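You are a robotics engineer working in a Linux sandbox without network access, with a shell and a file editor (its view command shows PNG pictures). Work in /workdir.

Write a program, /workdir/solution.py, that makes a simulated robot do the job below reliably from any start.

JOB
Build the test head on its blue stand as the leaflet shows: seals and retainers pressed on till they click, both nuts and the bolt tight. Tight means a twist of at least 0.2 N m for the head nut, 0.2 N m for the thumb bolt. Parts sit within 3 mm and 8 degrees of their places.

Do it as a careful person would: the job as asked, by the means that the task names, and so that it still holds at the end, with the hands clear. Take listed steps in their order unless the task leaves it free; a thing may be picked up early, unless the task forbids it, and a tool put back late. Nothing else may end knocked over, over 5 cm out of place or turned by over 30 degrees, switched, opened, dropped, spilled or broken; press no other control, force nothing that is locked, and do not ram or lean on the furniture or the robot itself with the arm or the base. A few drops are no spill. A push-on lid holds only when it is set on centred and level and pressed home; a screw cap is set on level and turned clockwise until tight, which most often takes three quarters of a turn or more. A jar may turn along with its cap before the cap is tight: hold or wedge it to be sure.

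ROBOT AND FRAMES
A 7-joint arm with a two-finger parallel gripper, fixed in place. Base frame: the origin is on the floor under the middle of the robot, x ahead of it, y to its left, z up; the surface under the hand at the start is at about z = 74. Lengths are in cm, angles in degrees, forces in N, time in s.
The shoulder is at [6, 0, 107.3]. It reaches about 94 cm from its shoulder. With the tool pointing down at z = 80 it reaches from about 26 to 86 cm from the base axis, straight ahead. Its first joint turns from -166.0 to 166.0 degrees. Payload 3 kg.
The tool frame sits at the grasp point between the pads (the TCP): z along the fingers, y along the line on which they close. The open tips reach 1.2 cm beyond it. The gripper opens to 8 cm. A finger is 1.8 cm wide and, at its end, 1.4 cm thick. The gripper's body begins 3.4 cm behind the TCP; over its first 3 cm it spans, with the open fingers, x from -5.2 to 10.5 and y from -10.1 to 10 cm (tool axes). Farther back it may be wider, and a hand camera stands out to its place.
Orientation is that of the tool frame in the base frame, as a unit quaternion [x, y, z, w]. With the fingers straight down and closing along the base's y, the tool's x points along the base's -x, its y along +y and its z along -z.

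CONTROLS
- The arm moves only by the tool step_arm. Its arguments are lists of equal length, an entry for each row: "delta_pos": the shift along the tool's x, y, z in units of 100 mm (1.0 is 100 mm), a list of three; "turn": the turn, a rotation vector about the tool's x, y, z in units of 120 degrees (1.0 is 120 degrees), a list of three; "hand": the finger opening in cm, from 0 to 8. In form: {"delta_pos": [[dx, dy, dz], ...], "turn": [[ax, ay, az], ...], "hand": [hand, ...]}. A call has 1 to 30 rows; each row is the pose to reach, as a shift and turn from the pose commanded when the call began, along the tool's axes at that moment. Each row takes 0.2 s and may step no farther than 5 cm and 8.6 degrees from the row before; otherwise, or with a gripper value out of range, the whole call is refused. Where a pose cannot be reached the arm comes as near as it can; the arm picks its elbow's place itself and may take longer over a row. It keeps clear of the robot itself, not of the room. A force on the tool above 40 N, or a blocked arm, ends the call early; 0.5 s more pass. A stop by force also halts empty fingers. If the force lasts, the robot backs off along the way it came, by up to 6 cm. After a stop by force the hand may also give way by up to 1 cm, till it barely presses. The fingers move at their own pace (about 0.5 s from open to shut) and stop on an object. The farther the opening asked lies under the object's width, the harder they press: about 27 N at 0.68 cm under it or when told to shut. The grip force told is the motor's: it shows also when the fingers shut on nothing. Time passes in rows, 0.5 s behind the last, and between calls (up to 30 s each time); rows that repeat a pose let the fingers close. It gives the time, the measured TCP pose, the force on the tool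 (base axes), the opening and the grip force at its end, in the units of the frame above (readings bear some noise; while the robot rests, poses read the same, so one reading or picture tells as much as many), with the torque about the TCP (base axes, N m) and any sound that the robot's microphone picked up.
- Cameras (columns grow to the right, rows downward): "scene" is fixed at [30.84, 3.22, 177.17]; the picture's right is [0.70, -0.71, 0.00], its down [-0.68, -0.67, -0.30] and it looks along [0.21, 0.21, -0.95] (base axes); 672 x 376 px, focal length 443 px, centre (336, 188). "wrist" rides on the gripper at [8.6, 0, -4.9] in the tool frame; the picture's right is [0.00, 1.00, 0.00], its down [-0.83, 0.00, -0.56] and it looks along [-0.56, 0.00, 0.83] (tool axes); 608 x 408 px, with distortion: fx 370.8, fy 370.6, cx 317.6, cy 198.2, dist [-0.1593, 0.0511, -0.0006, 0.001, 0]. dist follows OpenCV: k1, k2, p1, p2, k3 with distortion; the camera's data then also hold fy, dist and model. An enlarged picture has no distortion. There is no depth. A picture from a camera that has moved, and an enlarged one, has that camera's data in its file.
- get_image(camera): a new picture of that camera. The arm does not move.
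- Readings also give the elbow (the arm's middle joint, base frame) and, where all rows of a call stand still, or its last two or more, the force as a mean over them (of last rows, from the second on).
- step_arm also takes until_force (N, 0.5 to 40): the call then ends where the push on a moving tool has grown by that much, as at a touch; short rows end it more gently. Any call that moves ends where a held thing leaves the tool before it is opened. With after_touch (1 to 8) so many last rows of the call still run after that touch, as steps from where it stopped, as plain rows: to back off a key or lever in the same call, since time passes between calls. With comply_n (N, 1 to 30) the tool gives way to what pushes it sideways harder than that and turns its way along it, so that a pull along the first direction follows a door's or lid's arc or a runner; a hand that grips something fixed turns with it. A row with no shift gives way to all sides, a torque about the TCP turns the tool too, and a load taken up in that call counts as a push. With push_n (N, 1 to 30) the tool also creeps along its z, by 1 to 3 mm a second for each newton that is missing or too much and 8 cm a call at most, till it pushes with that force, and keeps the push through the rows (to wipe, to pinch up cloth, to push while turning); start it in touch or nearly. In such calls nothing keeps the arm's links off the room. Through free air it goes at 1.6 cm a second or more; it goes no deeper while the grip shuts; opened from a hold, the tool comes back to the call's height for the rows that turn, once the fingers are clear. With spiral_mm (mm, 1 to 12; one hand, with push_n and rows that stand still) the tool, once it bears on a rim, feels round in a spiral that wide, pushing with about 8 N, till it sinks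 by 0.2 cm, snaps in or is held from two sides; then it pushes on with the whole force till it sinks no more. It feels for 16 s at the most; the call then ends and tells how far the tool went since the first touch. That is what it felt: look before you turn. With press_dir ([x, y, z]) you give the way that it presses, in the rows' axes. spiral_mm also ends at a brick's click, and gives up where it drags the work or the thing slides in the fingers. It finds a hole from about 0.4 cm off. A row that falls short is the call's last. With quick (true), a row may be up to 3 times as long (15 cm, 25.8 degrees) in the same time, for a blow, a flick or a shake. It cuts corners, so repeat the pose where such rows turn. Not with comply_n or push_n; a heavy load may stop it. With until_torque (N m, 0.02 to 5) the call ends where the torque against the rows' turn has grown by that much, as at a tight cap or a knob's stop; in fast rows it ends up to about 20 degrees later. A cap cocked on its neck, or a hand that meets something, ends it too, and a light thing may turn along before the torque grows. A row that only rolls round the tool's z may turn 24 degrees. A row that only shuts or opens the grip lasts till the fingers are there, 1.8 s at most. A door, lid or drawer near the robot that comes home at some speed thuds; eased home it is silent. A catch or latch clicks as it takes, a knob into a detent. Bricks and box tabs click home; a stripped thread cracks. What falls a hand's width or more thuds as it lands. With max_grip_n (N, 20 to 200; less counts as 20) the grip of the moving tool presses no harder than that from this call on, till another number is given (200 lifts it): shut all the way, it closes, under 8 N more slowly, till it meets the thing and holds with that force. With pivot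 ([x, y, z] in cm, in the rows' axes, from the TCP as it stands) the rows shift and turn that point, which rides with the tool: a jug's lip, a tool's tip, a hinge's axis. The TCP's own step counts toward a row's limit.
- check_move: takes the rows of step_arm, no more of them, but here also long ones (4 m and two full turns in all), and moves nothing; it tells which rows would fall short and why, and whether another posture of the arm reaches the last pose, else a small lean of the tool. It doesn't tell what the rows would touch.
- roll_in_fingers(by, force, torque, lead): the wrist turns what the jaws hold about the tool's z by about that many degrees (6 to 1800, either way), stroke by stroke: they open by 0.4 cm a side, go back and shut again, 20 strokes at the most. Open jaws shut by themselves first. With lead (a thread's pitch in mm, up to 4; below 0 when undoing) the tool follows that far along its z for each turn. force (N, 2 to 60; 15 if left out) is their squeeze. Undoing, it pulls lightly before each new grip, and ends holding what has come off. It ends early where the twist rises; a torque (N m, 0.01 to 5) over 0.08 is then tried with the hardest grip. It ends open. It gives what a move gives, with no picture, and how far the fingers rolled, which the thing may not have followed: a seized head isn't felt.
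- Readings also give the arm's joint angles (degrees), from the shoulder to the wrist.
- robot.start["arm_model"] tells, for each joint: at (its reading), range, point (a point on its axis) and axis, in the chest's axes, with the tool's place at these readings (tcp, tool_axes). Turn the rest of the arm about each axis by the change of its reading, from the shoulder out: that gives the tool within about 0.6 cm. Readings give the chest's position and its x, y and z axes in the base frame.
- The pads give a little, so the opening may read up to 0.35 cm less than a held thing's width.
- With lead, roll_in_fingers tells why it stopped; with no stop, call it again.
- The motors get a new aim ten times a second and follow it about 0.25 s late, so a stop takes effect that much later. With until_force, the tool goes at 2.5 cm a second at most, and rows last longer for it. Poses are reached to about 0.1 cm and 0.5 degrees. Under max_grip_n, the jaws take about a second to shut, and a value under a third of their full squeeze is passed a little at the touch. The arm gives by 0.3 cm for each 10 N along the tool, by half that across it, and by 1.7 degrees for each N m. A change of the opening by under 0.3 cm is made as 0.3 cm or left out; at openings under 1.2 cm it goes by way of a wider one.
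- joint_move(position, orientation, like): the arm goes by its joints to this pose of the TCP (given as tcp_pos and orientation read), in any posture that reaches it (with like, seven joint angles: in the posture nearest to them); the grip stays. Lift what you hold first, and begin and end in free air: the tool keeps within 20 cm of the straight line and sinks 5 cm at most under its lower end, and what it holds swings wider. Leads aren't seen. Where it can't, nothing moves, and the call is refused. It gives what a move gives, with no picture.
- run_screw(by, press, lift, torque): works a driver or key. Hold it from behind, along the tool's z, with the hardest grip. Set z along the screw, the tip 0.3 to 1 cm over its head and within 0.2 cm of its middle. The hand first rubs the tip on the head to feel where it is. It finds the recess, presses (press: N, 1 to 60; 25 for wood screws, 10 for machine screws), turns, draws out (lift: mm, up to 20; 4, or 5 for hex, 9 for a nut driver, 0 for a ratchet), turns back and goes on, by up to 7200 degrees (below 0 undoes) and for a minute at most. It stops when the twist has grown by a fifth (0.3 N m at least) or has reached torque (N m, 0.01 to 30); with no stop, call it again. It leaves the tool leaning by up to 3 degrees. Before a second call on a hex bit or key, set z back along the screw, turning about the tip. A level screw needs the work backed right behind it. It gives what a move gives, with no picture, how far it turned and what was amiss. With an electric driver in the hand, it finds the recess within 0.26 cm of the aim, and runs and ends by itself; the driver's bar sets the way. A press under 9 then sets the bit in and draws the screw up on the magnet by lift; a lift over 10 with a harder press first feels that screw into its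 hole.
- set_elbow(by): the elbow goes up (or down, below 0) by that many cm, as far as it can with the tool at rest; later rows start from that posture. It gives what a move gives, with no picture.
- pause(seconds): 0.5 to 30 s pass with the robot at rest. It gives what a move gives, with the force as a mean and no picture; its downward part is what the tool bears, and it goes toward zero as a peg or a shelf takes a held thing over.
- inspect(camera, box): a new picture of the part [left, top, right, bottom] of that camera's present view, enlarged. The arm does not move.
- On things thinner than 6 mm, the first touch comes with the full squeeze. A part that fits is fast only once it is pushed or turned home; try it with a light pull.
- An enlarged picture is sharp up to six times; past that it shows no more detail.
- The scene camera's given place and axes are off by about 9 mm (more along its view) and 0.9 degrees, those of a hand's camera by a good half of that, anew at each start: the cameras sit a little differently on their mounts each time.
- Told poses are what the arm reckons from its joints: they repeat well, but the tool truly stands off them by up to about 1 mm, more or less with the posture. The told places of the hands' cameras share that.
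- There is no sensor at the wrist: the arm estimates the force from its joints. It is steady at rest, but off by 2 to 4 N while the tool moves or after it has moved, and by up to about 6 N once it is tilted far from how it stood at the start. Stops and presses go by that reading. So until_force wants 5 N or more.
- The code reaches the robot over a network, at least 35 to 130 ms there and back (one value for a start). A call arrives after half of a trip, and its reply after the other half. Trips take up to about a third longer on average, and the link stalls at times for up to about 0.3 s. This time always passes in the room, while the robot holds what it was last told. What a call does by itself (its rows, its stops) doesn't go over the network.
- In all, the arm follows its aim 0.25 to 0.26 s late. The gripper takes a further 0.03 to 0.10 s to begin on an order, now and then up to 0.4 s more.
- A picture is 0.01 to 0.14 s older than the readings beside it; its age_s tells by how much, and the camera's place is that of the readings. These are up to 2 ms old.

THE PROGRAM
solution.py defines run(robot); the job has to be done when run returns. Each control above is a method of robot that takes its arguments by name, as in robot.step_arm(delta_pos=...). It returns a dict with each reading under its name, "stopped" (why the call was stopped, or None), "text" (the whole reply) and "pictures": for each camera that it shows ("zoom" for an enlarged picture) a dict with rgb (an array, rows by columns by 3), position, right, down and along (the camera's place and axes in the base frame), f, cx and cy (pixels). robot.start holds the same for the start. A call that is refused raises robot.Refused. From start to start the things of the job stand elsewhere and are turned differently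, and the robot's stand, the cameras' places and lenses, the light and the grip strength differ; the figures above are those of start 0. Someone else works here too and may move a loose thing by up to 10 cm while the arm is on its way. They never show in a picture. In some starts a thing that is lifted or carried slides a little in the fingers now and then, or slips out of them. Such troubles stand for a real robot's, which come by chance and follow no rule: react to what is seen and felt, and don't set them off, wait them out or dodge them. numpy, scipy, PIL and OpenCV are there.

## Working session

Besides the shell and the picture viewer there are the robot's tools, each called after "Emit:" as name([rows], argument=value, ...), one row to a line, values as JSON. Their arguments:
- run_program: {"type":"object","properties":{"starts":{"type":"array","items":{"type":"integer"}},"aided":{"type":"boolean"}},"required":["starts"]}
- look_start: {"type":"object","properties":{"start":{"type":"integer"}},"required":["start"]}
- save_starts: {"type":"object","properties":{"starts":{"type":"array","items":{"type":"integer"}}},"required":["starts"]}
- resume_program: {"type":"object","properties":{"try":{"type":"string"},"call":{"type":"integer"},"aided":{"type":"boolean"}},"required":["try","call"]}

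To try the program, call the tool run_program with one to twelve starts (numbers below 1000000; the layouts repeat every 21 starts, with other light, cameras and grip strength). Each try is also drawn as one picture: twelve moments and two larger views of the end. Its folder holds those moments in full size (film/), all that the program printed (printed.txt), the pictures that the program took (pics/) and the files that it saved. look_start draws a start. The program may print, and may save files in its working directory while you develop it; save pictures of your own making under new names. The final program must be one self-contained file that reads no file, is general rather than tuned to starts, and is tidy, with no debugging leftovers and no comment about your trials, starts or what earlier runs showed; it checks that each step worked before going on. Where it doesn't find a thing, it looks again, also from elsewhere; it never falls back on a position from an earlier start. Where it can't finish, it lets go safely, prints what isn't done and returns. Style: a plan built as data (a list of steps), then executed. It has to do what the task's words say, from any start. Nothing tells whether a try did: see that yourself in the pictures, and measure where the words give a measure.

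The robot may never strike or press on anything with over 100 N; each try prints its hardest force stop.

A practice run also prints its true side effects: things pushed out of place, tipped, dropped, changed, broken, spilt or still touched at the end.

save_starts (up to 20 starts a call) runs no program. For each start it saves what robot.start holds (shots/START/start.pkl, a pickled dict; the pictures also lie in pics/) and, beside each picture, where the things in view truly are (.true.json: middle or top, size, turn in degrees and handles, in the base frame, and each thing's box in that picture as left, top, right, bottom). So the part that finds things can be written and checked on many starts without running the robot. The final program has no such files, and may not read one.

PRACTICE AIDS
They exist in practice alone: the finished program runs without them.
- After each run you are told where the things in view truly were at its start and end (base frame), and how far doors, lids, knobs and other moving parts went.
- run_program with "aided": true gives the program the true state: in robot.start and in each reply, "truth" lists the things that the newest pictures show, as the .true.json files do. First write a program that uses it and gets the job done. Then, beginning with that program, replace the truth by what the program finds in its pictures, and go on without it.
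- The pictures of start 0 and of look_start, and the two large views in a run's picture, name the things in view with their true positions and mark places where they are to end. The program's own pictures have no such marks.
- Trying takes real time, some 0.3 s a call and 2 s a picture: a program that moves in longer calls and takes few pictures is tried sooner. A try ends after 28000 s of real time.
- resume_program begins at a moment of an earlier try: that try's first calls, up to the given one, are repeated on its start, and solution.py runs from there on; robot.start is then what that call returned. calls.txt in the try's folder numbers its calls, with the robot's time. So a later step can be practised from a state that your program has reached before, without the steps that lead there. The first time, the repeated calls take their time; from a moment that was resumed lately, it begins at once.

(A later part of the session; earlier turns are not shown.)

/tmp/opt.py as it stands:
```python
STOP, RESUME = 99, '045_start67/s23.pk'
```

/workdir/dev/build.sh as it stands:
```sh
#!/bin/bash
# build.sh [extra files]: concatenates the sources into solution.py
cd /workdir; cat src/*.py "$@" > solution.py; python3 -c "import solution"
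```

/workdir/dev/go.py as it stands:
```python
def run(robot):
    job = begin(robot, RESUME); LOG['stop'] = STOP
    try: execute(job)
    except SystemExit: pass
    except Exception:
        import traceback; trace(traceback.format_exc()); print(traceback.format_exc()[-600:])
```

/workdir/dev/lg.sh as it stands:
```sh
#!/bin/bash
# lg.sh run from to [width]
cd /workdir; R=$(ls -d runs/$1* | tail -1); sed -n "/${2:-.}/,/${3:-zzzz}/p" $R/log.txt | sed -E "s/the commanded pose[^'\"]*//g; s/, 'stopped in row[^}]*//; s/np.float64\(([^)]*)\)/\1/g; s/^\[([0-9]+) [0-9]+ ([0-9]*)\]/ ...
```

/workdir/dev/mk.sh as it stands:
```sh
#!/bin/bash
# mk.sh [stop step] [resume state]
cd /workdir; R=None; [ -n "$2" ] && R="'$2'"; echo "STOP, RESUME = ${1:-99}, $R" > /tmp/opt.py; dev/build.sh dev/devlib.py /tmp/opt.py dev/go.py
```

Emit:
resume_program(try="045_start67", call=579, aided=true)

```text
start 67: the program ran to its end; ended at 1613 s after 176 calls; force stops 0; side effects: none; picture: runs/046_start67/film.png
truly, at the start (base frame, cm): bright intake valve middle [10.0, 53.3, 78.5], turned 107.0 degrees; black exhaust valve middle [54.0, 42.7, 78.5], turned 148.0 degrees; cylinder head middle [29.5, 35.4, 76.4], turned 125.0 degrees; spring seat middle [54.7, 12.3, 75.8], turned -46.0 degrees; valve spring middle [89.9, 18.4, 75.6], turned 43.0 degrees; lash cap middle [57.2, 46.2, 74.5], turned 126.0 degrees; spring seat middle [59.0, 16.5, 75.8], turned -46.0 degrees; valve spring middle [47.0, 18.8, 75.6], turned 19.0 degrees; lash cap middle [82.4, 7.7, 74.6], turned 44.0 degrees; rocker carrier middle [77.9, 24.5, 77.7], turned 74.0 degrees; stem seal middle [55.9, 22.5, 74.5], turned 132.0 degrees; spring retainer middle [66.5, -9.5, 74.5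], turned 57.0 degrees; head nut middle [18.3, 57.8, 74.7], turned 6.0 degrees; stem seal middle [56.2, 2.1, 74.5], turned 114.0 degrees; spring retainer middle [78.6, 2.0, 74.5], turned -114.0 degrees; head nut middle [35.7, 53.4, 74.7], turned 77.0 degrees
truly, at the end (base frame, cm): cylinder head middle [48.0, 34.0, 80.0], turned -45.0 degrees; spring seat middle [48.9, 31.9, 81.5], turned 9.0 degrees; valve spring middle [46.0, 34.8, 83.2], turned 124.0 degrees; lash cap middle [45.9, 34.9, 86.2], turned 120.0 degrees; spring seat middle [46.0, 34.9, 81.5], turned -40.0 degrees; valve spring middle [48.9, 31.8, 83.2], turned -129.0 degrees; lash cap middle [48.9, 31.9, 86.2], turned 104.0 degrees; rocker carrier middle [48.8, 34.8, 84.9], turned -45.0 degrees; spring retainer middle [45.9, 34.8, 85.0], turned 110.0 degrees; head nut middle [52.8, 29.3, 80.3], turned -116.0 degrees; spring retainer middle [48.9, 31.9, 85.0], turned -79.0 degrees; head nut middle [43.4, 38.6, 80.3], turned -33.0 degrees; thumb bolt middle [49.2, 35.2, 85.4], turned 149.0 degrees; leaflet middle [74.6, 53.6, 87.3], turned -40.0 degrees; kitting board middle [66.7, 11.4, 76.9], turned -46.0 degrees
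put exhaust lash cap: it slipped in the fingers
done
```

```bash
cd /workdir && dev/lg.sh 046 | head -60
```

```text
566 ===== put exhaust lash cap 0
569 001 measure lash cap .00 [. . .] lean 91 | err [36.28 -27.36 -11.53] t0
569 001 missed lash cap [82.18 7.54 74.67]
578 006 tell [59.75 15.86] cap .33/0 bolt .18/180
583 009 tell [49.1 41.95] cap .58/88
586 011 measure lash cap .56 [-.04 .02 .01] lean 91 | err [-.07 -.04 .07] t90
586 011 blocker None
588 012 measure lash cap .67 [-.03 .02 .01] lean 91 | err [-.1 -.03 .08] t90
590 012 at grasp [.07 .02 .09] [2.2 2.4 1.9] tilt 6 6.000000000000001
591 012 gripped lash cap 1.41 [3.1 2. 2.5]
596 012 set down lash cap [39.01 52.04 74.69] lean 91 [.6 1.1 1.]
602 014 measure lash cap .59 [. -.01 -.01] lean 91 | err [-.08 -.04 .08] t90
604 015 measure lash cap .60 [-.01 .1 -.03] lean 91 | err [-.09 .06 .05] t90
606 015 at grasp [-. -.04 .04] [1. .5 .7] tilt 12 48
607 015 gripped lash cap 1.14 [1.8 .2 .7]
609 015 >> step_arm {'stopped': 'row 18: the held thing left the tool'}
609 015 TROUBLE it slipped in the fingers
613 016 drift .62 [.06 . -.06]
613 016 on axis lash cap .81 .83 [-.07 -.01 .06] lean .3 | err [-.08 -.05 .01] t0
613 016 ===== put exhaust lash cap 1
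618 019 tell [21.15 56.09] cap .56/91 bolt .16/180
621 021 measure lash cap .56 [-.04 -. -.01] lean 91 | err [-.05 -.04 .06] t90
623 023 tell [59.49 66.98] cap .19/60 bolt .15/91
625 024 measure lash cap .54 [-.08 .15 .04] lean 91 | err [-.12 .11 .1] t90
627 024 at grasp [-. -.06 .03] [1.5 -.9 3.4] tilt 30 -30
628 024 gripped lash cap 1.14 [1.4 -.9 4.3]
634 024 set down lash cap [37.09 55.04 74.83] lean 31 [.1 -.3 2.9]
640 026 measure lash cap .73 [.01 -.06 .01] lean 0 | err [-.09 .03 .02] t0
642 028 tell [63.8 72.34] cap .27/62 bolt .17/99
644 029 measure lash cap .70 [-. -.01 .01] lean 0 | err [-.09 .02 .02] t0
646 029 at grasp [-.02 -.03 -.03] [2.3 .7 1.] tilt 0 None
647 029 gripped lash cap 1.14 [.1 -.4 -.1]
650 030 held lash cap .73 .73 .73 slid .05 [-.02 -.01 -.05] [.2 1.22 -.] | err [-.08 -.05 .06] t0
650 030 drift .67 [.05 .05 -.04]
652 030 down [-.03 .01 .06] [1.1 .2 4.6]
655 031 drift .70 [.06 .04 -.05]
655 031 on axis lash cap .76 .79 [-.05 -.04 .05] lean .3 | err [-.13 -.03 .01] t0
656 031 SAVED s24 call 656
656 031 ===== recheck intake spring retainer 0
657 031 SAVED s25 call 657
657 031 ===== recheck exhaust spring retainer 0
658 031 SAVED s26 call 658
658 031 ===== put rocker carrier 0
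662 033 measure rocker carrier .60 [.02 .1 -.01] lean 0 | err [-.02 -.02 .05] t0
664 034 measure rocker carrier .62 [-.03 .05 .] lean 0 | err [-.04 .03 .05] t0
666 034 at grasp [-.04 .02 -.02] [1.8 1.1 1.] tilt 0 None
667 034 gripped rocker carrier 1.98 [1.6 1.2 1.6]
670 035 held rocker carrier .65 .65 .62 slid .02 [-. -.01 -.01] [.33 -.06 .07] | err [-.11 -.05 .04] t1
670 035 drift .57 [.04 -.02 -.04]
672 035 down [.07 -.01 .05] [.1 .2 3.2]
675 036 drift .61 [.07 -.03 -.04]
675 036 on axis rocker carrier .68 .64 [.01 -.04 .01] lean .1 | err [. -.1 .01] t0
676 036 SAVED s27 call 676
676 036 ===== put thumb bolt 0
679 038 measure thumb bolt .49 [-.02 -.24 -.95] lean 85 
681 039 measure thumb bolt .49 [-.01 -.04 -.07] lean 84 
683 039 at grasp [-.02 -.03 -.04] [1.3 1.7 -.2] tilt 42 None
684 039 gripped thumb bolt 2.45 [1.3 1.7 -.4]
688 040 bolt .50 [-.03 -.03 -.02]
689 041 bolt .79 [-.03 -.09 -.04]
```

```bash
cd /workdir && dev/mk.sh; tail -12 solution.py | head -5
```

```text
    return '| err %s t%s' % ((m - t['centre']).round(2), t['tilt'])
def checkpoint(job):
    job.arm.rows([np.eye(4)]); n = len(job.done)
    pickle.dump(dict(state(job), start=dict(job.arm.robot.start)), open('s%02d.pk' % n, 'wb')); trace('SAVED s%02d' % n, 'call', LOG['calls'])
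    if n >= LOG.get('stop', 99): raise SystemExit
```

Emit:
run_program(starts=[88,89,90,92,93,94,96,97,98,99,101,102], aided=true)

```text
start 88: the program ran to its end; ended at 1414 s after 602 calls; force stops 0; side effects: none; picture: runs/047_start88/film.png
truly, at the start (base frame, cm): bright intake valve middle [10.0, 53.3, 78.5], turned 107.0 degrees; black exhaust valve middle [54.0, 42.7, 78.5], turned 148.0 degrees; cylinder head middle [29.5, 35.4, 76.4], turned 125.0 degrees; spring seat middle [54.7, 12.3, 75.8], turned -46.0 degrees; valve spring middle [89.9, 18.4, 75.6], turned 43.0 degrees; spring seat middle [59.0, 16.5, 75.8], turned -46.0 degrees; valve spring middle [47.0, 18.8, 75.6], turned 19.0 degrees; lash cap middle [82.4, 7.7, 74.6], turned 44.0 degrees; rocker carrier middle [77.9, 24.5, 77.7], turned 74.0 degrees; stem seal middle [55.9, 22.5, 74.5], turned 132.0 degrees; spring retainer middle [66.5, -9.5, 74.5], turned 57.0 degrees; head nut middle [18.3, 57.8, 74.7], turned 6.0 degrees; stem seal middle [56.2, 2.1, 74.5], turned 114.0 degrees; spring retainer middle [78.6, 2.0, 74.5], turned -114.0 degrees; head nut middle [35.7, 53.4, 74.7], turned 77.0 degrees; thumb bolt middle [58.6, 5.9, 75.7], turned 166.0 degrees
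truly, at the end (base frame, cm): cylinder head middle [48.1, 33.9, 80.0], turned -45.0 degrees; spring seat middle [45.9, 34.8, 81.5], turned -36.0 degrees; valve spring middle [49.0, 31.9, 83.2], turned 89.0 degrees; lash cap middle [46.0, 34.8, 86.2], turned 121.0 degrees; spring seat middle [49.0, 31.9, 81.5], turned 24.0 degrees; valve spring middle [46.0, 34.8, 83.2], turned 12.0 degrees; lash cap middle [48.9, 31.8, 86.2], turned 14.0 degrees; rocker carrier middle [48.9, 34.8, 84.9], turned -45.0 degrees; spring retainer middle [46.0, 34.8, 85.0], turned 113.0 degrees; head nut middle [52.8, 29.3, 80.3], turned -122.0 degrees; spring retainer middle [49.0, 31.8, 85.0], turned -78.0 degrees; head nut middle [43.4, 38.6, 80.3], turned 128.0 degrees; thumb bolt middle [49.3, 35.1, 85.4], turned 160.0 degrees; leaflet middle [74.6, 53.6, 87.3], turned -40.0 degrees; kitting board middle [66.7, 11.4, 76.9], turned -46.0 degrees
done

start 89: the program ran to its end; ended at 1431 s after 604 calls; force stops 1, the hardest at 40 N; side effects: none; picture: runs/047_start89/film.png
truly, at the start (base frame, cm): bright intake valve middle [45.6, 75.3, 78.5], turned -23.0 degrees; black exhaust valve middle [36.2, 33.5, 78.5], turned -125.0 degrees; cylinder head middle [28.0, 56.0, 76.4], turned 100.0 degrees; spring seat middle [59.4, 8.5, 75.8], turned -45.0 degrees; valve spring middle [82.1, 19.1, 75.6], turned 99.0 degrees; lash cap middle [94.2, 2.7, 74.5], turned 156.0 degrees; spring seat middle [63.6, 12.7, 75.8], turned -45.0 degrees; valve spring middle [74.8, 26.3, 75.6], turned -29.0 degrees; lash cap middle [77.9, 7.4, 75.3], turned 19.0 degrees; rocker carrier middle [83.2, -10.1, 77.7], turned 163.0 degrees; stem seal middle [53.4,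 3.6, 74.5], turned -58.0 degrees; spring retainer middle [48.1, 11.7, 74.5], turned -155.0 degrees; head nut middle [48.0, 43.2, 74.7], turned -81.0 degrees; stem seal middle [71.9, 6.2, 75.3], turned 74.0 degrees; spring retainer middle [46.4, 20.4, 74.5], turned -2.0 degrees; head nut middle [42.5, 46.1, 74.7], turned 158.0 degrees
truly, at the end (base frame, cm): cylinder head middle [51.6, 30.4, 80.0], turned -45.0 degrees; spring seat middle [52.5, 28.3, 81.5], turned -40.0 degrees; valve spring middle [52.5, 28.3, 83.2], turned 89.0 degrees; lash cap middle [52.5, 28.3, 86.2], turned 3.0 degrees; spring seat middle [49.5, 31.2, 81.5], turned -40.0 degrees; valve spring middle [49.5, 31.2, 83.2], turned -30.0 degrees; lash cap middle [49.5, 31.3, 86.2], turned 45.0 degrees; rocker carrier middle [52.4, 31.2, 84.9], turned -45.0 degrees; spring retainer middle [49.5, 31.3, 85.0], turned -144.0 degrees; head nut middle [56.3, 25.7, 80.3], turned 166.0 degrees; spring retainer middle [52.5, 28.3, 85.0], turned -36.0 degrees; head nut middle [46.9, 35.1, 80.3], turned 57.0 degrees; thumb bolt middle [52.8, 31.6, 85.4], turned -174.0 degrees; leaflet middle [83.2, 46.1, 87.3], turned -53.0 degrees; kitting board middle [71.4, 7.8, 76.9], turned -45.0 degrees
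done

start 90: the program ran to its end; ended at 812 s after 377 calls; force stops 0; side effects: none; picture: runs/047_start90/film.png
truly, at the start (base frame, cm): bright intake valve middle [33.4, 42.5, 78.5], turned -103.0 degrees; black exhaust valve middle [57.5, 38.3, 78.5], turned -153.0 degrees; cylinder head middle [27.2, 54.0, 76.4], turned 12.0 degrees; spring seat middle [59.4, 8.5, 75.8], turned -45.0 degrees; valve spring middle [57.7, 19.8, 75.6], turned -62.0 degrees; lash cap middle [43.7, 23.0, 74.5], turned 175.0 degrees; spring seat middle [63.6, 12.7, 75.8], turned -45.0 degrees; valve spring middle [84.3, 22.6, 75.6], turned 77.0 degrees; rocker carrier middle [81.6, 2.7, 78.5], turned -59.0 degrees; stem seal middle [65.6, -1.0, 75.3], turned 61.0 degrees; spring retainer middle [64.3, 33.5, 74.5], turned 57.0 degrees; head nut middle [38.7, 38.2, 74.7], turned 95.0 degrees; stem seal middle [54.4, 2.4, 74.5], turned -72.0 degrees; spring retainer middle [90.0, 13.4, 74.5], turned 101.0 degrees; head nut middle [50.0, 42.7, 74.7], turned 58.0 degrees; thumb bolt middle [91.6, -2.9, 74.9], turned -126.0 degrees
truly, at the end (base frame, cm): bright intake valve middle [43.7, 27.8, 76.7], turned 48.0 degrees; black exhaust valve middle [42.0, 49.0, 78.5], turned -134.0 degrees; cylinder head middle [27.2, 54.0, 76.4], turned 12.0 degrees; spring seat middle [59.4, 8.5, 75.8], turned -45.0 degrees; valve spring middle [57.7, 19.8, 75.6], turned -62.0 degrees; lash cap middle [43.7, 23.0, 74.5], turned 175.0 degrees; spring seat middle [63.6, 12.7, 75.8], turned -45.0 degrees; valve spring middle [84.3, 22.6, 75.6], turned 77.0 degrees; lash cap middle [38.8, 30.2, 74.5], turned -105.0 degrees; rocker carrier middle [81.6, 2.7,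 78.5], turned -59.0 degrees; spring retainer middle [64.3, 33.5, 74.5], turned 57.0 degrees; head nut middle [38.7, 38.2, 74.7], turned 95.0 degrees; spring retainer middle [90.0, 13.4, 74.5], turned 101.0 degrees; head nut middle [50.0, 42.7, 74.7], turned 58.0 degrees; thumb bolt middle [91.6, -2.9, 74.9], turned -126.0 degrees; leaflet middle [73.5, 51.8, 87.3], turned -30.0 degrees
put intake valve: it slipped in the fingers
put intake valve: the fingers did not close on the intake valve as meant
put intake valve: the fingers did not close on the intake valve as meant
put intake valve: the fingers did not close on the intake valve as meant
put intake valve: the fingers did not close on the intake valve as meant
put intake valve: the fingers did not close on the intake valve as meant
put intake valve: the fingers did not close on the intake valve as meant
not done: put intake valve, put exhaust valve, put cylinder head, put intake nut, tighten intake nut, put exhaust nut, tighten exhaust nut, align cylinder head, put intake spring seat, put exhaust spring seat, put intake stem seal, press intake stem seal, put exhaust stem seal, press exhaust stem seal, put intake valve spring, put exhaust valve spring, put intake spring retainer, press intake spring retainer, put exhaust spring retainer, press exhaust spring retainer, put intake lash cap, put exhaust lash cap, recheck intake spring retainer, recheck exhaust spring retainer, put rocker carrier, put thumb bolt, tighten thumb bolt, withdraw

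start 92: the program ran to its end; ended at 2456 s after 1102 calls; force stops 0; side effects: none; picture: runs/047_start92/film.png
truly, at the start (base frame, cm): bright intake valve middle [42.8, 50.7, 78.5], turned 72.0 degrees; black exhaust valve middle [13.3, 73.8, 78.5], turned -23.0 degrees; cylinder head middle [38.0, 28.4, 76.4], turned -44.0 degrees; spring seat middle [48.8, 19.1, 75.8], turned -45.0 degrees; valve spring middle [52.3, 32.3, 75.6], turned 69.0 degrees; lash cap middle [53.2, 40.6, 74.5], turned -25.0 degrees; spring seat middle [53.0, 23.3, 75.8], turned -45.0 degrees; valve spring middle [77.1, 5.2, 75.6], turned 65.0 degrees; lash cap middle [71.6, 1.0, 74.5], turned -30.0 degrees; rocker carrier middle [76.0, 37.5, 77.7], turned -98.0 degrees; stem seal middle [48.6, 48.1, 74.5], turned 65.0 degrees; spring retainer middle [68.1, 33.8, 74.5], turned -159.0 degrees; head nut middle [15.4, 47.9, 74.7], turned -83.0 degrees; stem seal middle [56.1, 1.2, 74.5], turned 101.0 degrees; spring retainer middle [53.9, 13.2, 75.3], turned 177.0 degrees; head nut middle [26.7, 60.7, 74.7], turned -99.0 degrees
truly, at the end (base frame, cm): cylinder head middle [41.1, 41.0, 80.0], turned -45.0 degrees; spring seat middle [41.9, 38.9, 81.5], turned 5.0 degrees; valve spring middle [42.0, 38.9, 83.2], turned 114.0 degrees; lash cap middle [42.0, 39.0, 86.2], turned -14.0 degrees; spring seat middle [38.9, 41.8, 81.5], turned 0.0 degrees; valve spring middle [39.0, 41.9, 83.2], turned 128.0 degrees; lash cap middle [38.9, 41.8, 86.2], turned 25.0 degrees; rocker carrier middle [41.8, 41.8, 84.9], turned -45.0 degrees; spring retainer middle [41.9, 38.9, 85.0], turned -125.0 degrees; head nut middle [45.7, 36.3, 80.3], turned 150.0 degrees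; spring retainer middle [38.9, 41.9, 85.0], turned -148.0 degrees; head nut middle [36.3, 45.7, 80.3], turned -53.0 degrees; thumb bolt middle [42.3, 42.2, 85.4], turned 171.0 degrees; leaflet middle [57.9, 72.5, 87.3], turned -49.0 degrees; kitting board middle [60.8, 18.4, 76.9], turned -45.0 degrees
put intake valve: it slipped in the fingers
put intake valve spring: it slipped in the fingers
put thumb bolt: no thumb bolt could be taken
put thumb bolt: no thumb bolt could be taken
done

start 93: the program ran to its end; ended at 1359 s after 574 calls; force stops 0; side effects: none; picture: runs/047_start93/film.png
truly, at the start (base frame, cm): bright intake valve middle [17.5, 41.1, 78.5], turned 57.0 degrees; black exhaust valve middle [12.7, 58.9, 78.5], turned -165.0 degrees; cylinder head middle [31.6, 58.0, 76.4], turned -53.0 degrees; spring seat middle [35.0, 26.9, 75.8], turned -45.0 degrees; valve spring middle [43.0, 9.3, 75.6], turned -149.0 degrees; lash cap middle [43.2, 54.2, 74.5], turned 164.0 degrees; spring seat middle [39.2, 31.1, 75.8], turned -45.0 degrees; valve spring middle [54.8, 1.4, 75.6], turned -2.0 degrees; lash cap middle [59.6, 11.5, 74.5], turned 98.0 degrees; rocker carrier middle [67.9, 18.1, 77.7], turned -139.0 degrees; stem seal middle [57.1, 23.8, 75.3], turned -57.0 degrees; spring retainer middle [15.5, 34.7, 74.5], turned 94.0 degrees; head nut middle [22.8, 74.4, 74.7], turned -160.0 degrees; stem seal middle [23.0, 29.1, 74.5], turned -139.0 degrees; spring retainer middle [67.1, 30.8, 74.5], turned -4.0 degrees; head nut middle [6.8, 60.6, 74.7], turned -34.0 degrees
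truly, at the end (base frame, cm): cylinder head middle [26.9, 48.1, 80.0], turned -46.0 degrees; spring seat middle [24.8, 49.0, 81.5], turned -10.0 degrees; valve spring middle [24.8, 49.0, 83.2], turned -83.0 degrees; lash cap middle [27.7, 46.0, 86.2], turned 178.0 degrees; spring seat middle [27.7, 46.0, 81.5], turned -10.0 degrees; valve spring middle [27.7, 46.0, 83.2], turned 89.0 degrees; lash cap middle [24.8, 49.0, 86.2], turned 141.0 degrees; rocker carrier middle [27.7, 48.9, 84.9], turned -46.0 degrees; spring retainer middle [27.7, 46.0, 85.0], turned 108.0 degrees; head nut middle [31.5, 43.4, 80.3], turned -114.0 degrees; spring retainer middle [24.8, 49.0, 85.0], turned 30.0 degrees; head nut middle [22.2, 52.8, 80.3], turned -10.0 degrees; thumb bolt middle [28.1, 49.3, 85.4], turned -169.0 degrees; leaflet middle [45.7, 74.8, 87.3], turned -50.0 degrees; kitting board middle [47.0, 26.2, 76.9], turned -45.0 degrees
done

start 94: the program ran to its end; ended at 1503 s after 610 calls; force stops 0; side effects: none; picture: runs/047_start94/film.png
truly, at the start (base frame, cm): bright intake valve middle [40.5, 58.7, 78.5], turned -162.0 degrees; black exhaust valve middle [19.9, 61.3, 78.5], turned -179.0 degrees; cylinder head middle [25.4, 42.3, 76.4], turned -69.0 degrees; spring seat middle [48.8, 19.1, 75.8], turned -45.0 degrees; valve spring middle [44.6, 12.4, 75.6], turned -116.0 degrees; lash cap middle [45.0, 48.4, 74.5], turned 67.0 degrees; spring seat middle [53.0, 23.3, 75.8], turned -45.0 degrees; valve spring middle [81.3, 35.0, 75.6], turned -8.0 degrees; lash cap middle [43.6, 52.2, 74.5], turned -143.0 degrees; rocker carrier middle [72.8, 37.8, 77.7], turned -57.0 degrees; stem seal middle [62.0, 7.2, 75.3], turned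 -7.0 degrees; spring retainer middle [70.6, 2.2, 74.5], turned 95.0 degrees; head nut middle [26.6, 60.2, 74.7], turned -82.0 degrees; stem seal middle [77.7, 16.2, 74.7], turned -132.0 degrees; spring retainer middle [57.0, 16.1, 75.3], turned -157.0 degrees; head nut middle [46.5, 61.7, 74.7], turned 140.0 degrees
truly, at the end (base frame, cm): cylinder head middle [41.0, 41.0, 80.0], turned -45.0 degrees; spring seat middle [41.8, 38.9, 81.5], turned 7.0 degrees; valve spring middle [38.9, 41.9, 83.2], turned -64.0 degrees; lash cap middle [41.9, 38.9, 86.2], turned -101.0 degrees; spring seat middle [38.9, 41.9, 81.5], turned 8.0 degrees; valve spring middle [41.9, 39.0, 83.2], turned 42.0 degrees; lash cap middle [38.9, 41.9, 86.2], turned -117.0 degrees; rocker carrier middle [41.8, 41.9, 84.9], turned -45.0 degrees; spring retainer middle [38.9, 41.9, 85.0], turned 150.0 degrees; head nut middle [36.3, 45.7, 80.3], turned -33.0 degrees; spring retainer middle [41.9, 38.9, 85.0], turned -92.0 degrees; head nut middle [45.7, 36.4, 80.3], turned 42.0 degrees; thumb bolt middle [42.2, 42.2, 85.4], turned -159.0 degrees; leaflet middle [60.5, 68.9, 87.3], turned -48.0 degrees; kitting board middle [60.8, 18.4, 76.9], turned -45.0 degrees
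done

start 96: the program ran to its end; ended at 1467 s after 613 calls; force stops 0; side effects: none; picture: runs/047_start96/film.png
truly, at the start (base frame, cm): bright intake valve middle [48.6, 55.5, 78.5], turned 84.0 degrees; black exhaust valve middle [24.0, 40.7, 78.5], turned -70.0 degrees; cylinder head middle [24.0, 82.6, 76.4], turned -116.0 degrees; spring seat middle [48.8, 26.2, 75.8], turned -45.0 degrees; valve spring middle [47.9, 15.5, 75.6], turned 166.0 degrees; lash cap middle [61.2, 30.5, 75.3], turned -87.0 degrees; spring seat middle [53.0, 30.4, 75.8], turned -45.0 degrees; valve spring middle [34.0, 39.6, 75.6], turned -94.0 degrees; lash cap middle [53.0, 51.3, 74.5], turned -24.0 degrees; rocker carrier middle [81.3, 19.4, 77.7], turned 118.0 degrees; stem seal middle [56.1, 46.4, 74.5], turned 1.0 degrees; spring retainer middle [67.5, 2.3, 74.5], turned -8.0 degrees; head nut middle [24.7, 65.6, 74.7], turned -70.0 degrees; stem seal middle [76.7, 29.4, 74.5], turned 110.0 degrees; spring retainer middle [59.6, 25.4, 75.3], turned 142.0 degrees; head nut middle [39.5, 69.2, 74.7], turned -98.0 degrees
truly, at the end (base frame, cm): cylinder head middle [41.0, 48.2, 80.0], turned -45.0 degrees; spring seat middle [38.9, 49.0, 81.5], turned 1.0 degrees; valve spring middle [38.9, 49.0, 83.2], turned -138.0 degrees; lash cap middle [38.9, 49.0, 86.2], turned -59.0 degrees; spring seat middle [41.9, 46.1, 81.5], turned 1.0 degrees; valve spring middle [41.9, 46.1, 83.2], turned -54.0 degrees; lash cap middle [41.8, 46.0, 86.2], turned -39.0 degrees; rocker carrier middle [41.9, 48.9, 84.9], turned -45.0 degrees; spring retainer middle [41.9, 46.0, 85.0], turned 83.0 degrees; head nut middle [36.3, 52.8, 80.3], turned -27.0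 degrees; spring retainer middle [38.9, 49.0, 85.0], turned 165.0 degrees; head nut middle [45.7, 43.4, 80.3], turned -42.0 degrees; thumb bolt middle [42.2, 49.4, 85.4], turned -178.0 degrees; leaflet middle [58.4, 75.1, 87.3], turned -38.0 degrees; kitting board middle [60.8, 25.5, 76.9], turned -45.0 degrees
done

start 97: the program ran to its end; ended at 1559 s after 680 calls; force stops 0; side effects: none; picture: runs/047_start97/film.png
truly, at the start (base frame, cm): bright intake valve middle [47.8, 28.0, 78.5], turned 137.0 degrees; black exhaust valve middle [33.8, 32.8, 78.5], turned -98.0 degrees; cylinder head middle [15.8, 58.6, 76.4], turned -93.0 degrees; spring seat middle [48.8, 19.1, 75.8], turned -45.0 degrees; valve spring middle [38.9, 22.1, 75.6], turned -156.0 degrees; lash cap middle [30.7, 59.0, 74.5], turned 20.0 degrees; spring seat middle [53.0, 23.3, 75.8], turned -45.0 degrees; valve spring middle [80.2, 26.3, 75.6], turned 176.0 degrees; lash cap middle [68.2, 0.8, 74.5], turned 22.0 degrees; rocker carrier middle [80.3, 13.2, 77.7], turned -160.0 degrees; stem seal middle [67.8, 4.4, 74.5], turned 147.0 degrees; spring retainer middle [50.6, 32.7, 74.5], turned 172.0 degrees; head nut middle [43.5, 55.4, 74.7], turned -170.0 degrees; stem seal middle [45.8, 10.2, 74.5], turned 78.0 degrees; spring retainer middle [61.2, 20.9, 75.3], turned -70.0 degrees; thumb bolt middle [71.6, -0.7, 74.9], turned -30.0 degrees
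truly, at the end (base frame, cm): cylinder head middle [41.0, 41.0, 80.0], turned -45.0 degrees; spring seat middle [42.0, 38.9, 81.5], turned -65.0 degrees; valve spring middle [38.9, 42.0, 83.2], turned -109.0 degrees; lash cap middle [39.0, 41.9, 86.2], turned 6.0 degrees; spring seat middle [38.9, 41.9, 81.5], turned 9.0 degrees; valve spring middle [41.9, 39.0, 83.2], turned -128.0 degrees; lash cap middle [41.9, 38.9, 86.2], turned 111.0 degrees; rocker carrier middle [41.8, 41.8, 84.9], turned -45.0 degrees; spring retainer middle [38.9, 41.9, 85.0], turned -73.0 degrees; head nut middle [36.3, 45.7, 80.3], turned -101.0 degrees; spring retainer middle [41.9, 38.9, 85.0], turned -5.0 degrees; head nut middle [45.7, 36.4, 80.3], turned 30.0 degrees; thumb bolt middle [42.2, 42.2, 85.4], turned 171.0 degrees; leaflet middle [68.5, 61.2, 87.3], turned -43.0 degrees; kitting board middle [60.8, 18.4, 76.9], turned -45.0 degrees
put exhaust spring seat: the spring seat does not sit in its place
done

start 98: the program ran to its end; ended at 1433 s after 634 calls; force stops 0; side effects: none; picture: runs/047_start98/film.png
truly, at the start (base frame, cm): bright intake valve middle [27.2, 83.1, 78.5], turned -90.0 degrees; black exhaust valve middle [12.4, 71.3, 78.5], turned 84.0 degrees; cylinder head middle [15.9, 58.3, 76.4], turned -141.0 degrees; spring seat middle [36.3, 30.5, 75.8], turned -38.0 degrees; valve spring middle [59.9, 34.5, 76.4], turned -86.0 degrees; lash cap middle [23.2, 68.5, 74.5], turned -35.0 degrees; spring seat middle [40.0, 35.2, 75.8], turned -38.0 degrees; valve spring middle [41.8, 57.2, 75.6], turned -74.0 degrees; lash cap middle [23.8, 52.8, 74.5], turned 46.0 degrees; rocker carrier middle [69.9, 46.7, 77.7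], turned 69.0 degrees; stem seal middle [45.9, 38.4, 75.3], turned 40.0 degrees; spring retainer middle [49.1, 33.5, 75.3], turned -57.0 degrees; head nut middle [33.8, 65.4, 74.7], turned -90.0 degrees; stem seal middle [30.5, 48.0, 74.5], turned -52.0 degrees; spring retainer middle [70.9, 26.2, 74.5], turned -36.0 degrees; head nut middle [4.1, 62.2, 74.7], turned 122.0 degrees
truly, at the end (base frame, cm): cylinder head middle [34.0, 55.2, 80.0], turned -45.0 degrees; spring seat middle [34.8, 53.1, 81.5], turned -14.0 degrees; valve spring middle [34.8, 53.1, 83.2], turned -62.0 degrees; lash cap middle [31.8, 56.1, 86.2], turned -50.0 degrees; spring seat middle [31.9, 56.1, 81.5], turned 5.0 degrees; valve spring middle [31.8, 56.1, 83.2], turned -59.0 degrees; lash cap middle [34.8, 53.0, 86.2], turned 47.0 degrees; rocker carrier middle [34.8, 56.0, 84.9], turned -45.0 degrees; spring retainer middle [31.8, 56.0, 85.0], turned -32.0 degrees; head nut middle [38.6, 50.5, 80.3], turned -175.0 degrees; spring retainer middle [34.8, 53.0, 85.0], turned 28.0 degrees; head nut middle [29.3, 59.8, 80.3], turned 148.0 degrees; thumb bolt middle [35.2, 56.4, 85.4], turned -14.0 degrees; leaflet middle [52.7, 69.6, 87.3], turned -46.0 degrees; kitting board middle [48.3, 31.2, 76.9], turned -38.0 degrees
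done

start 99: the program ran to its end; ended at 1543 s after 651 calls; force stops 0; side effects: none; picture: runs/047_start99/film.png
truly, at the start (base frame, cm): bright intake valve middle [37.9, 58.6, 78.5], turned 0.0 degrees; black exhaust valve middle [30.4, 53.8, 78.5], turned 111.0 degrees; cylinder head middle [31.2, 31.0, 76.4], turned 114.0 degrees; spring seat middle [55.6, 11.1, 75.8], turned -47.0 degrees; valve spring middle [60.2, 28.3, 75.6], turned -47.0 degrees; lash cap middle [57.9, 40.7, 74.5], turned -132.0 degrees; spring seat middle [60.0, 15.2, 75.8], turned -47.0 degrees; valve spring middle [71.8, 28.0, 75.6], turned -142.0 degrees; rocker carrier middle [66.5, 2.7, 78.5], turned -66.0 degrees; stem seal middle [58.0, 25.1, 74.5], turned -149.0 degrees; spring retainer middle [79.7, 14.6, 75.0], turned 156.0 degrees; head nut middle [44.1, 47.4, 74.7], turned 110.0 degrees; stem seal middle [52.4, 3.5, 74.5], turned -163.0 degrees; spring retainer middle [74.8, 10.3, 75.3], turned 138.0 degrees; head nut middle [25.4, 66.5, 74.7], turned -24.0 degrees; thumb bolt middle [84.7, 3.5, 75.3], turned -88.0 degrees
truly, at the end (base frame, cm): cylinder head middle [48.1, 33.9, 80.0], turned -45.0 degrees; spring seat middle [48.9, 31.8, 81.5], turned -43.0 degrees; valve spring middle [46.0, 34.7, 83.2], turned 8.0 degrees; lash cap middle [46.0, 34.8, 86.2], turned -160.0 degrees; spring seat middle [46.0, 34.7, 81.5], turned -31.0 degrees; valve spring middle [49.0, 31.8, 83.2], turned -158.0 degrees; lash cap middle [49.0, 31.8, 86.2], turned -35.0 degrees; rocker carrier middle [48.9, 34.7, 84.9], turned -45.0 degrees; spring retainer middle [46.0, 34.8, 85.0], turned -138.0 degrees; head nut middle [43.4, 38.6, 80.3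], turned 164.0 degrees; spring retainer middle [48.9, 31.8, 85.0], turned 119.0 degrees; head nut middle [52.8, 29.3, 80.3], turned -142.0 degrees; thumb bolt middle [49.3, 35.1, 85.4], turned 157.0 degrees; leaflet middle [72.2, 50.6, 87.3], turned -37.0 degrees; kitting board middle [67.6, 9.9, 76.9], turned -47.0 degrees
put intake spring retainer: the fingers did not close on the spring retainer as meant
done

start 101: the program ran to its end; ended at 1510 s after 619 calls; force stops 0; side effects: none; picture: runs/047_start101/film.png
truly, at the start (base frame, cm): bright intake valve middle [45.3, 29.4, 78.5], turned -136.0 degrees; black exhaust valve middle [42.3, 68.0, 78.5], turned 14.0 degrees; cylinder head middle [35.5, 43.9, 76.4], turned 59.0 degrees; spring seat middle [59.4, 15.6, 75.8], turned -45.0 degrees; valve spring middle [53.1, 23.2, 75.6], turned 12.0 degrees; lash cap middle [86.3, 15.5, 75.3], turned 159.0 degrees; spring seat middle [63.6, 19.8, 75.8], turned -45.0 degrees; valve spring middle [63.9, 36.7, 75.6], turned -126.0 degrees; lash cap middle [89.8, 19.8, 74.5], turned 48.0 degrees; rocker carrier middle [65.5, 7.4, 78.5], turned 155.0 degrees; stem seal middle [46.4, 19.1, 74.5], turned 150.0 degrees; spring retainer middle [74.9, -6.2, 74.5], turned 137.0 degrees; head nut middle [25.1, 48.9, 74.7], turned 113.0 degrees; stem seal middle [60.1, 43.8, 74.5], turned -137.0 degrees; spring retainer middle [52.5, 12.1, 74.5], turned -1.0 degrees; head nut middle [47.3, 51.8, 74.7], turned -67.0 degrees
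truly, at the end (base frame, cm): cylinder head middle [51.6, 37.6, 80.0], turned -45.0 degrees; spring seat middle [49.6, 38.5, 81.5], turned -20.0 degrees; valve spring middle [52.5, 35.5, 83.2], turned -13.0 degrees; lash cap middle [49.5, 38.4, 86.2], turned -126.0 degrees; spring seat middle [52.4, 35.5, 81.5], turned 0.0 degrees; valve spring middle [49.5, 38.5, 83.2], turned -141.0 degrees; lash cap middle [52.5, 35.4, 86.2], turned 120.0 degrees; rocker carrier middle [52.4, 38.4, 84.9], turned -45.0 degrees; spring retainer middle [52.5, 35.4, 85.0], turned 141.0 degrees; head nut middle [46.9, 42.2, 80.3], turned -10.0 degrees; spring retainer middle [49.5, 38.4, 85.0], turned 33.0 degrees; head nut middle [56.3, 32.8, 80.3], turned -166.0 degrees; thumb bolt middle [52.8, 38.8, 85.4], turned -165.0 degrees; leaflet middle [72.3, 59.5, 87.3], turned -43.0 degrees; kitting board middle [71.4, 14.9, 76.9], turned -45.0 degrees
done

start 102: the program ran to its end; ended at 1349 s after 575 calls; force stops 0; side effects: none; picture: runs/047_start102/film.png
truly, at the start (base frame, cm): bright intake valve middle [54.9, 50.9, 78.5], turned 9.0 degrees; black exhaust valve middle [27.7, 51.2, 78.5], turned -72.0 degrees; cylinder head middle [9.0, 82.3, 76.4], turned 24.0 degrees; spring seat middle [48.8, 26.2, 75.8], turned -45.0 degrees; valve spring middle [58.2, 24.8, 76.4], turned 172.0 degrees; lash cap middle [34.1, 40.3, 74.5], turned -130.0 degrees; spring seat middle [53.0, 30.4, 75.8], turned -45.0 degrees; valve spring middle [48.8, 37.5, 75.6], turned -134.0 degrees; lash cap middle [65.6, 43.1, 74.5], turned 55.0 degrees; rocker carrier middle [77.4, 9.6, 77.7], turned -167.0 degrees; stem seal middle [75.4, 33.3, 74.5], turned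 -162.0 degrees; spring retainer middle [68.1, 30.1, 75.3], turned 48.0 degrees; head nut middle [21.8, 70.2, 74.7], turned 85.0 degrees; stem seal middle [45.1, 19.5, 74.5], turned -92.0 degrees; spring retainer middle [62.1, 22.2, 75.3], turned 34.0 degrees; head nut middle [17.5, 58.6, 74.7], turned 46.0 degrees
truly, at the end (base frame, cm): cylinder head middle [41.1, 48.1, 80.0], turned -45.0 degrees; spring seat middle [38.9, 49.0, 81.5], turned 1.0 degrees; valve spring middle [38.9, 49.0, 83.2], turned -142.0 degrees; lash cap middle [38.9, 49.0, 86.2], turned -124.0 degrees; spring seat middle [41.9, 46.1, 81.5], turned -9.0 degrees; valve spring middle [41.9, 46.1, 83.2], turned -109.0 degrees; lash cap middle [41.9, 46.0, 86.2], turned 69.0 degrees; rocker carrier middle [41.9, 49.0, 84.9], turned -45.0 degrees; spring retainer middle [38.9, 49.0, 85.0], turned 102.0 degrees; head nut middle [45.7, 43.4, 80.3], turned -30.0 degrees; spring retainer middle [41.9, 46.0, 85.0], turned 99.0 degrees; head nut middle [36.3, 52.8, 80.3], turned 78.0 degrees; thumb bolt middle [42.3, 49.3, 85.4], turned -149.0 degrees; leaflet middle [55.4, 78.0, 87.3], turned -59.0 degrees; kitting board middle [60.8, 25.5, 76.9], turned -45.0 degrees
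done
```

```bash
cd /workdir; dev/lg.sh 047_start90 "===== put intake valve 0" "===== put intake valve 3" | head -70
```

```text
66 047 ===== put intake valve 0
69 049 measure intake valve .46 [-.02 .03 -.01] lean 0 | err [.06 .04 .01] t0
71 051 tell [33.47 42.55] retainer .21/0 cap .31/180 valve .28/0 bolt .29/180 seat .14/89
73 053 tell [59.89 67.89] retainer .15/150 cap .29/85 valve .10/82 valve .25/91 bolt .18/83 seat .18/151
75 054 measure intake valve .43 [.04 .05 .01] lean 0 | err [.1 .08 .02] t0
77 054 at grasp [.05 .01 .04] [.6 -1. .5] tilt 0 None
78 054 gripped intake valve .6 [.6 -.9 .6]
80 054 >> step_arm {'stopped': 'row 14: the held thing left the tool'}
80 054 TROUBLE it slipped in the fingers
82 054 ===== put intake valve 1
84 055 drift .67 [. .02 -.02]
84 055 on axis intake valve .07 .20 [-.02 -.01 .17] lean .6 | err [5.86 3.52 5.25] t122
86 056 drift .69 [-.03 -.01 -.01]
86 056 on axis intake valve .19 .23 [.01 .01 -.06] lean 1.5 | err [5.78 3.62 5.03] t122
89 057 drift .69 [.01 .01 -.]
89 057 on axis intake valve .21 .22 [-.03 .01 .01] lean .8 | err [5.86 3.51 5.11] t122
93 060 tell [41.53 25.66] retainer .13/92 cap .24/180 valve .05/0 valve .15/95 bolt .10/180 seat .12/91
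95 062 tell [43.98 28.4] retainer .13/70 cap .18/180 valve .08/0 valve .15/0 bolt .11/180 seat .15/87
105 067 tell [48.53 36.14] valve .42/95
108 069 measure intake valve .26 [.3 1.83 .01] lean 87 | err [3.21 5.72 2.76] t122
110 071 tell [49. 37.16] retainer .33/115 cap .44/64 valve .38/88 bolt .34/94 seat .21/0
113 072 measure intake valve .53 [-1.09 .93 .02] lean 93 | err [7.63 7.46 2.29] t122
115 073 measure intake valve .34 [1.04 .1 -.06] lean 92 | err [8.58 7.46 2.32] t122
117 073 at grasp [.01 -.04 .09] [2. -2.2 2.2] tilt 42 -48
118 073 gripped intake valve .0 [2.3 -2.1 1.]
118 073 missed intake valve [52.28 35.26 79.02]
119 073 TROUBLE the fingers did not close on the intake valve as meant
121 073 ===== put intake valve 2
125 076 tell [41.49 25.71] retainer .14/70 cap .28/95 valve .08/93 valve .27/91 bolt .10/93 seat .13/92
129 079 tell [43.82 28.49] retainer .18/65 cap .25/119 valve .10/0 valve .17/70 bolt .13/86 seat .16/80
137 083 tell [48.53 36.34] valve .49/99
140 085 measure intake valve .42 [-1.48 .74 -.86] lean 96 | err [7.17 8.4 1.29] t122
142 087 tell [47.7 38.92] retainer .31/93 cap .31/180 valve .45/97 bolt .42/89 seat .34/43
144 088 measure intake valve .23 [2.8 -.64 -.26] lean 92 | err [5.34 6.35 1.35] t122
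146 089 measure intake valve .22 [-1.29 -1.74 .99] lean 88 | err [4.2 4.56 2.66] t122
149 090 measure intake valve .47 [-.5 1.17 -.02] lean 88 | err [7.88 6.85 2.68] t122
151 091 measure intake valve .33 [.43 .64 -.02] lean 88 | err [8.38 7.57 2.67] t122
151 091 blocker exhaust valve
154 093 measure exhaust valve .43 [-.01 .02 -.01] lean 0 | err [.1 .07 .01] t0
156 095 tell [57.61 38.38] retainer .33/0 cap .26/180 valve .16/94 bolt .28/100 seat .18/0
158 096 measure exhaust valve .49 [.04 -. -.02] lean 0 | err [.14 .07 -.01] t0
160 096 at grasp [-.02 .01 .05] [1.5 -.5 1.2] tilt 0 0
161 096 gripped exhaust valve .7 [1.5 -.3 1.4]
166 096 set down exhaust valve [42.08 49.01 78.49] lean 1 [1.6 -.4 -.1]
172 098 measure intake valve .32 [.69 -.02 -1.99] lean 90 | err [8.01 14.7 .5] t122
174 100 tell [49.73 38.79] retainer .27/68 cap .40/88 valve .15/92 bolt .33/91 seat .33/0
176 102 tell [43.41 29.52] retainer .14/89 cap .18/180 valve .15/77 valve .15/95 bolt .18/180 seat .12/117
178 103 measure intake valve .31 [-1.5 1.31 1.] lean 94 | err [7.62 8.92 1.15] t122
180 104 measure intake valve .34 [-.34 -.05 .63] lean 97 | err [7.25 8.87 1.59] t122
182 104 at grasp [-.06 .01 .03] [2.2 -2.8 2.2] tilt 48 -48
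183 104 gripped intake valve .0 [2.3 -2.6 2.4]
183 104 missed intake valve [50.95 36.67 78.29]
184 104 TROUBLE the fingers did not close on the intake valve as meant
186 104 ===== put intake valve 3
```

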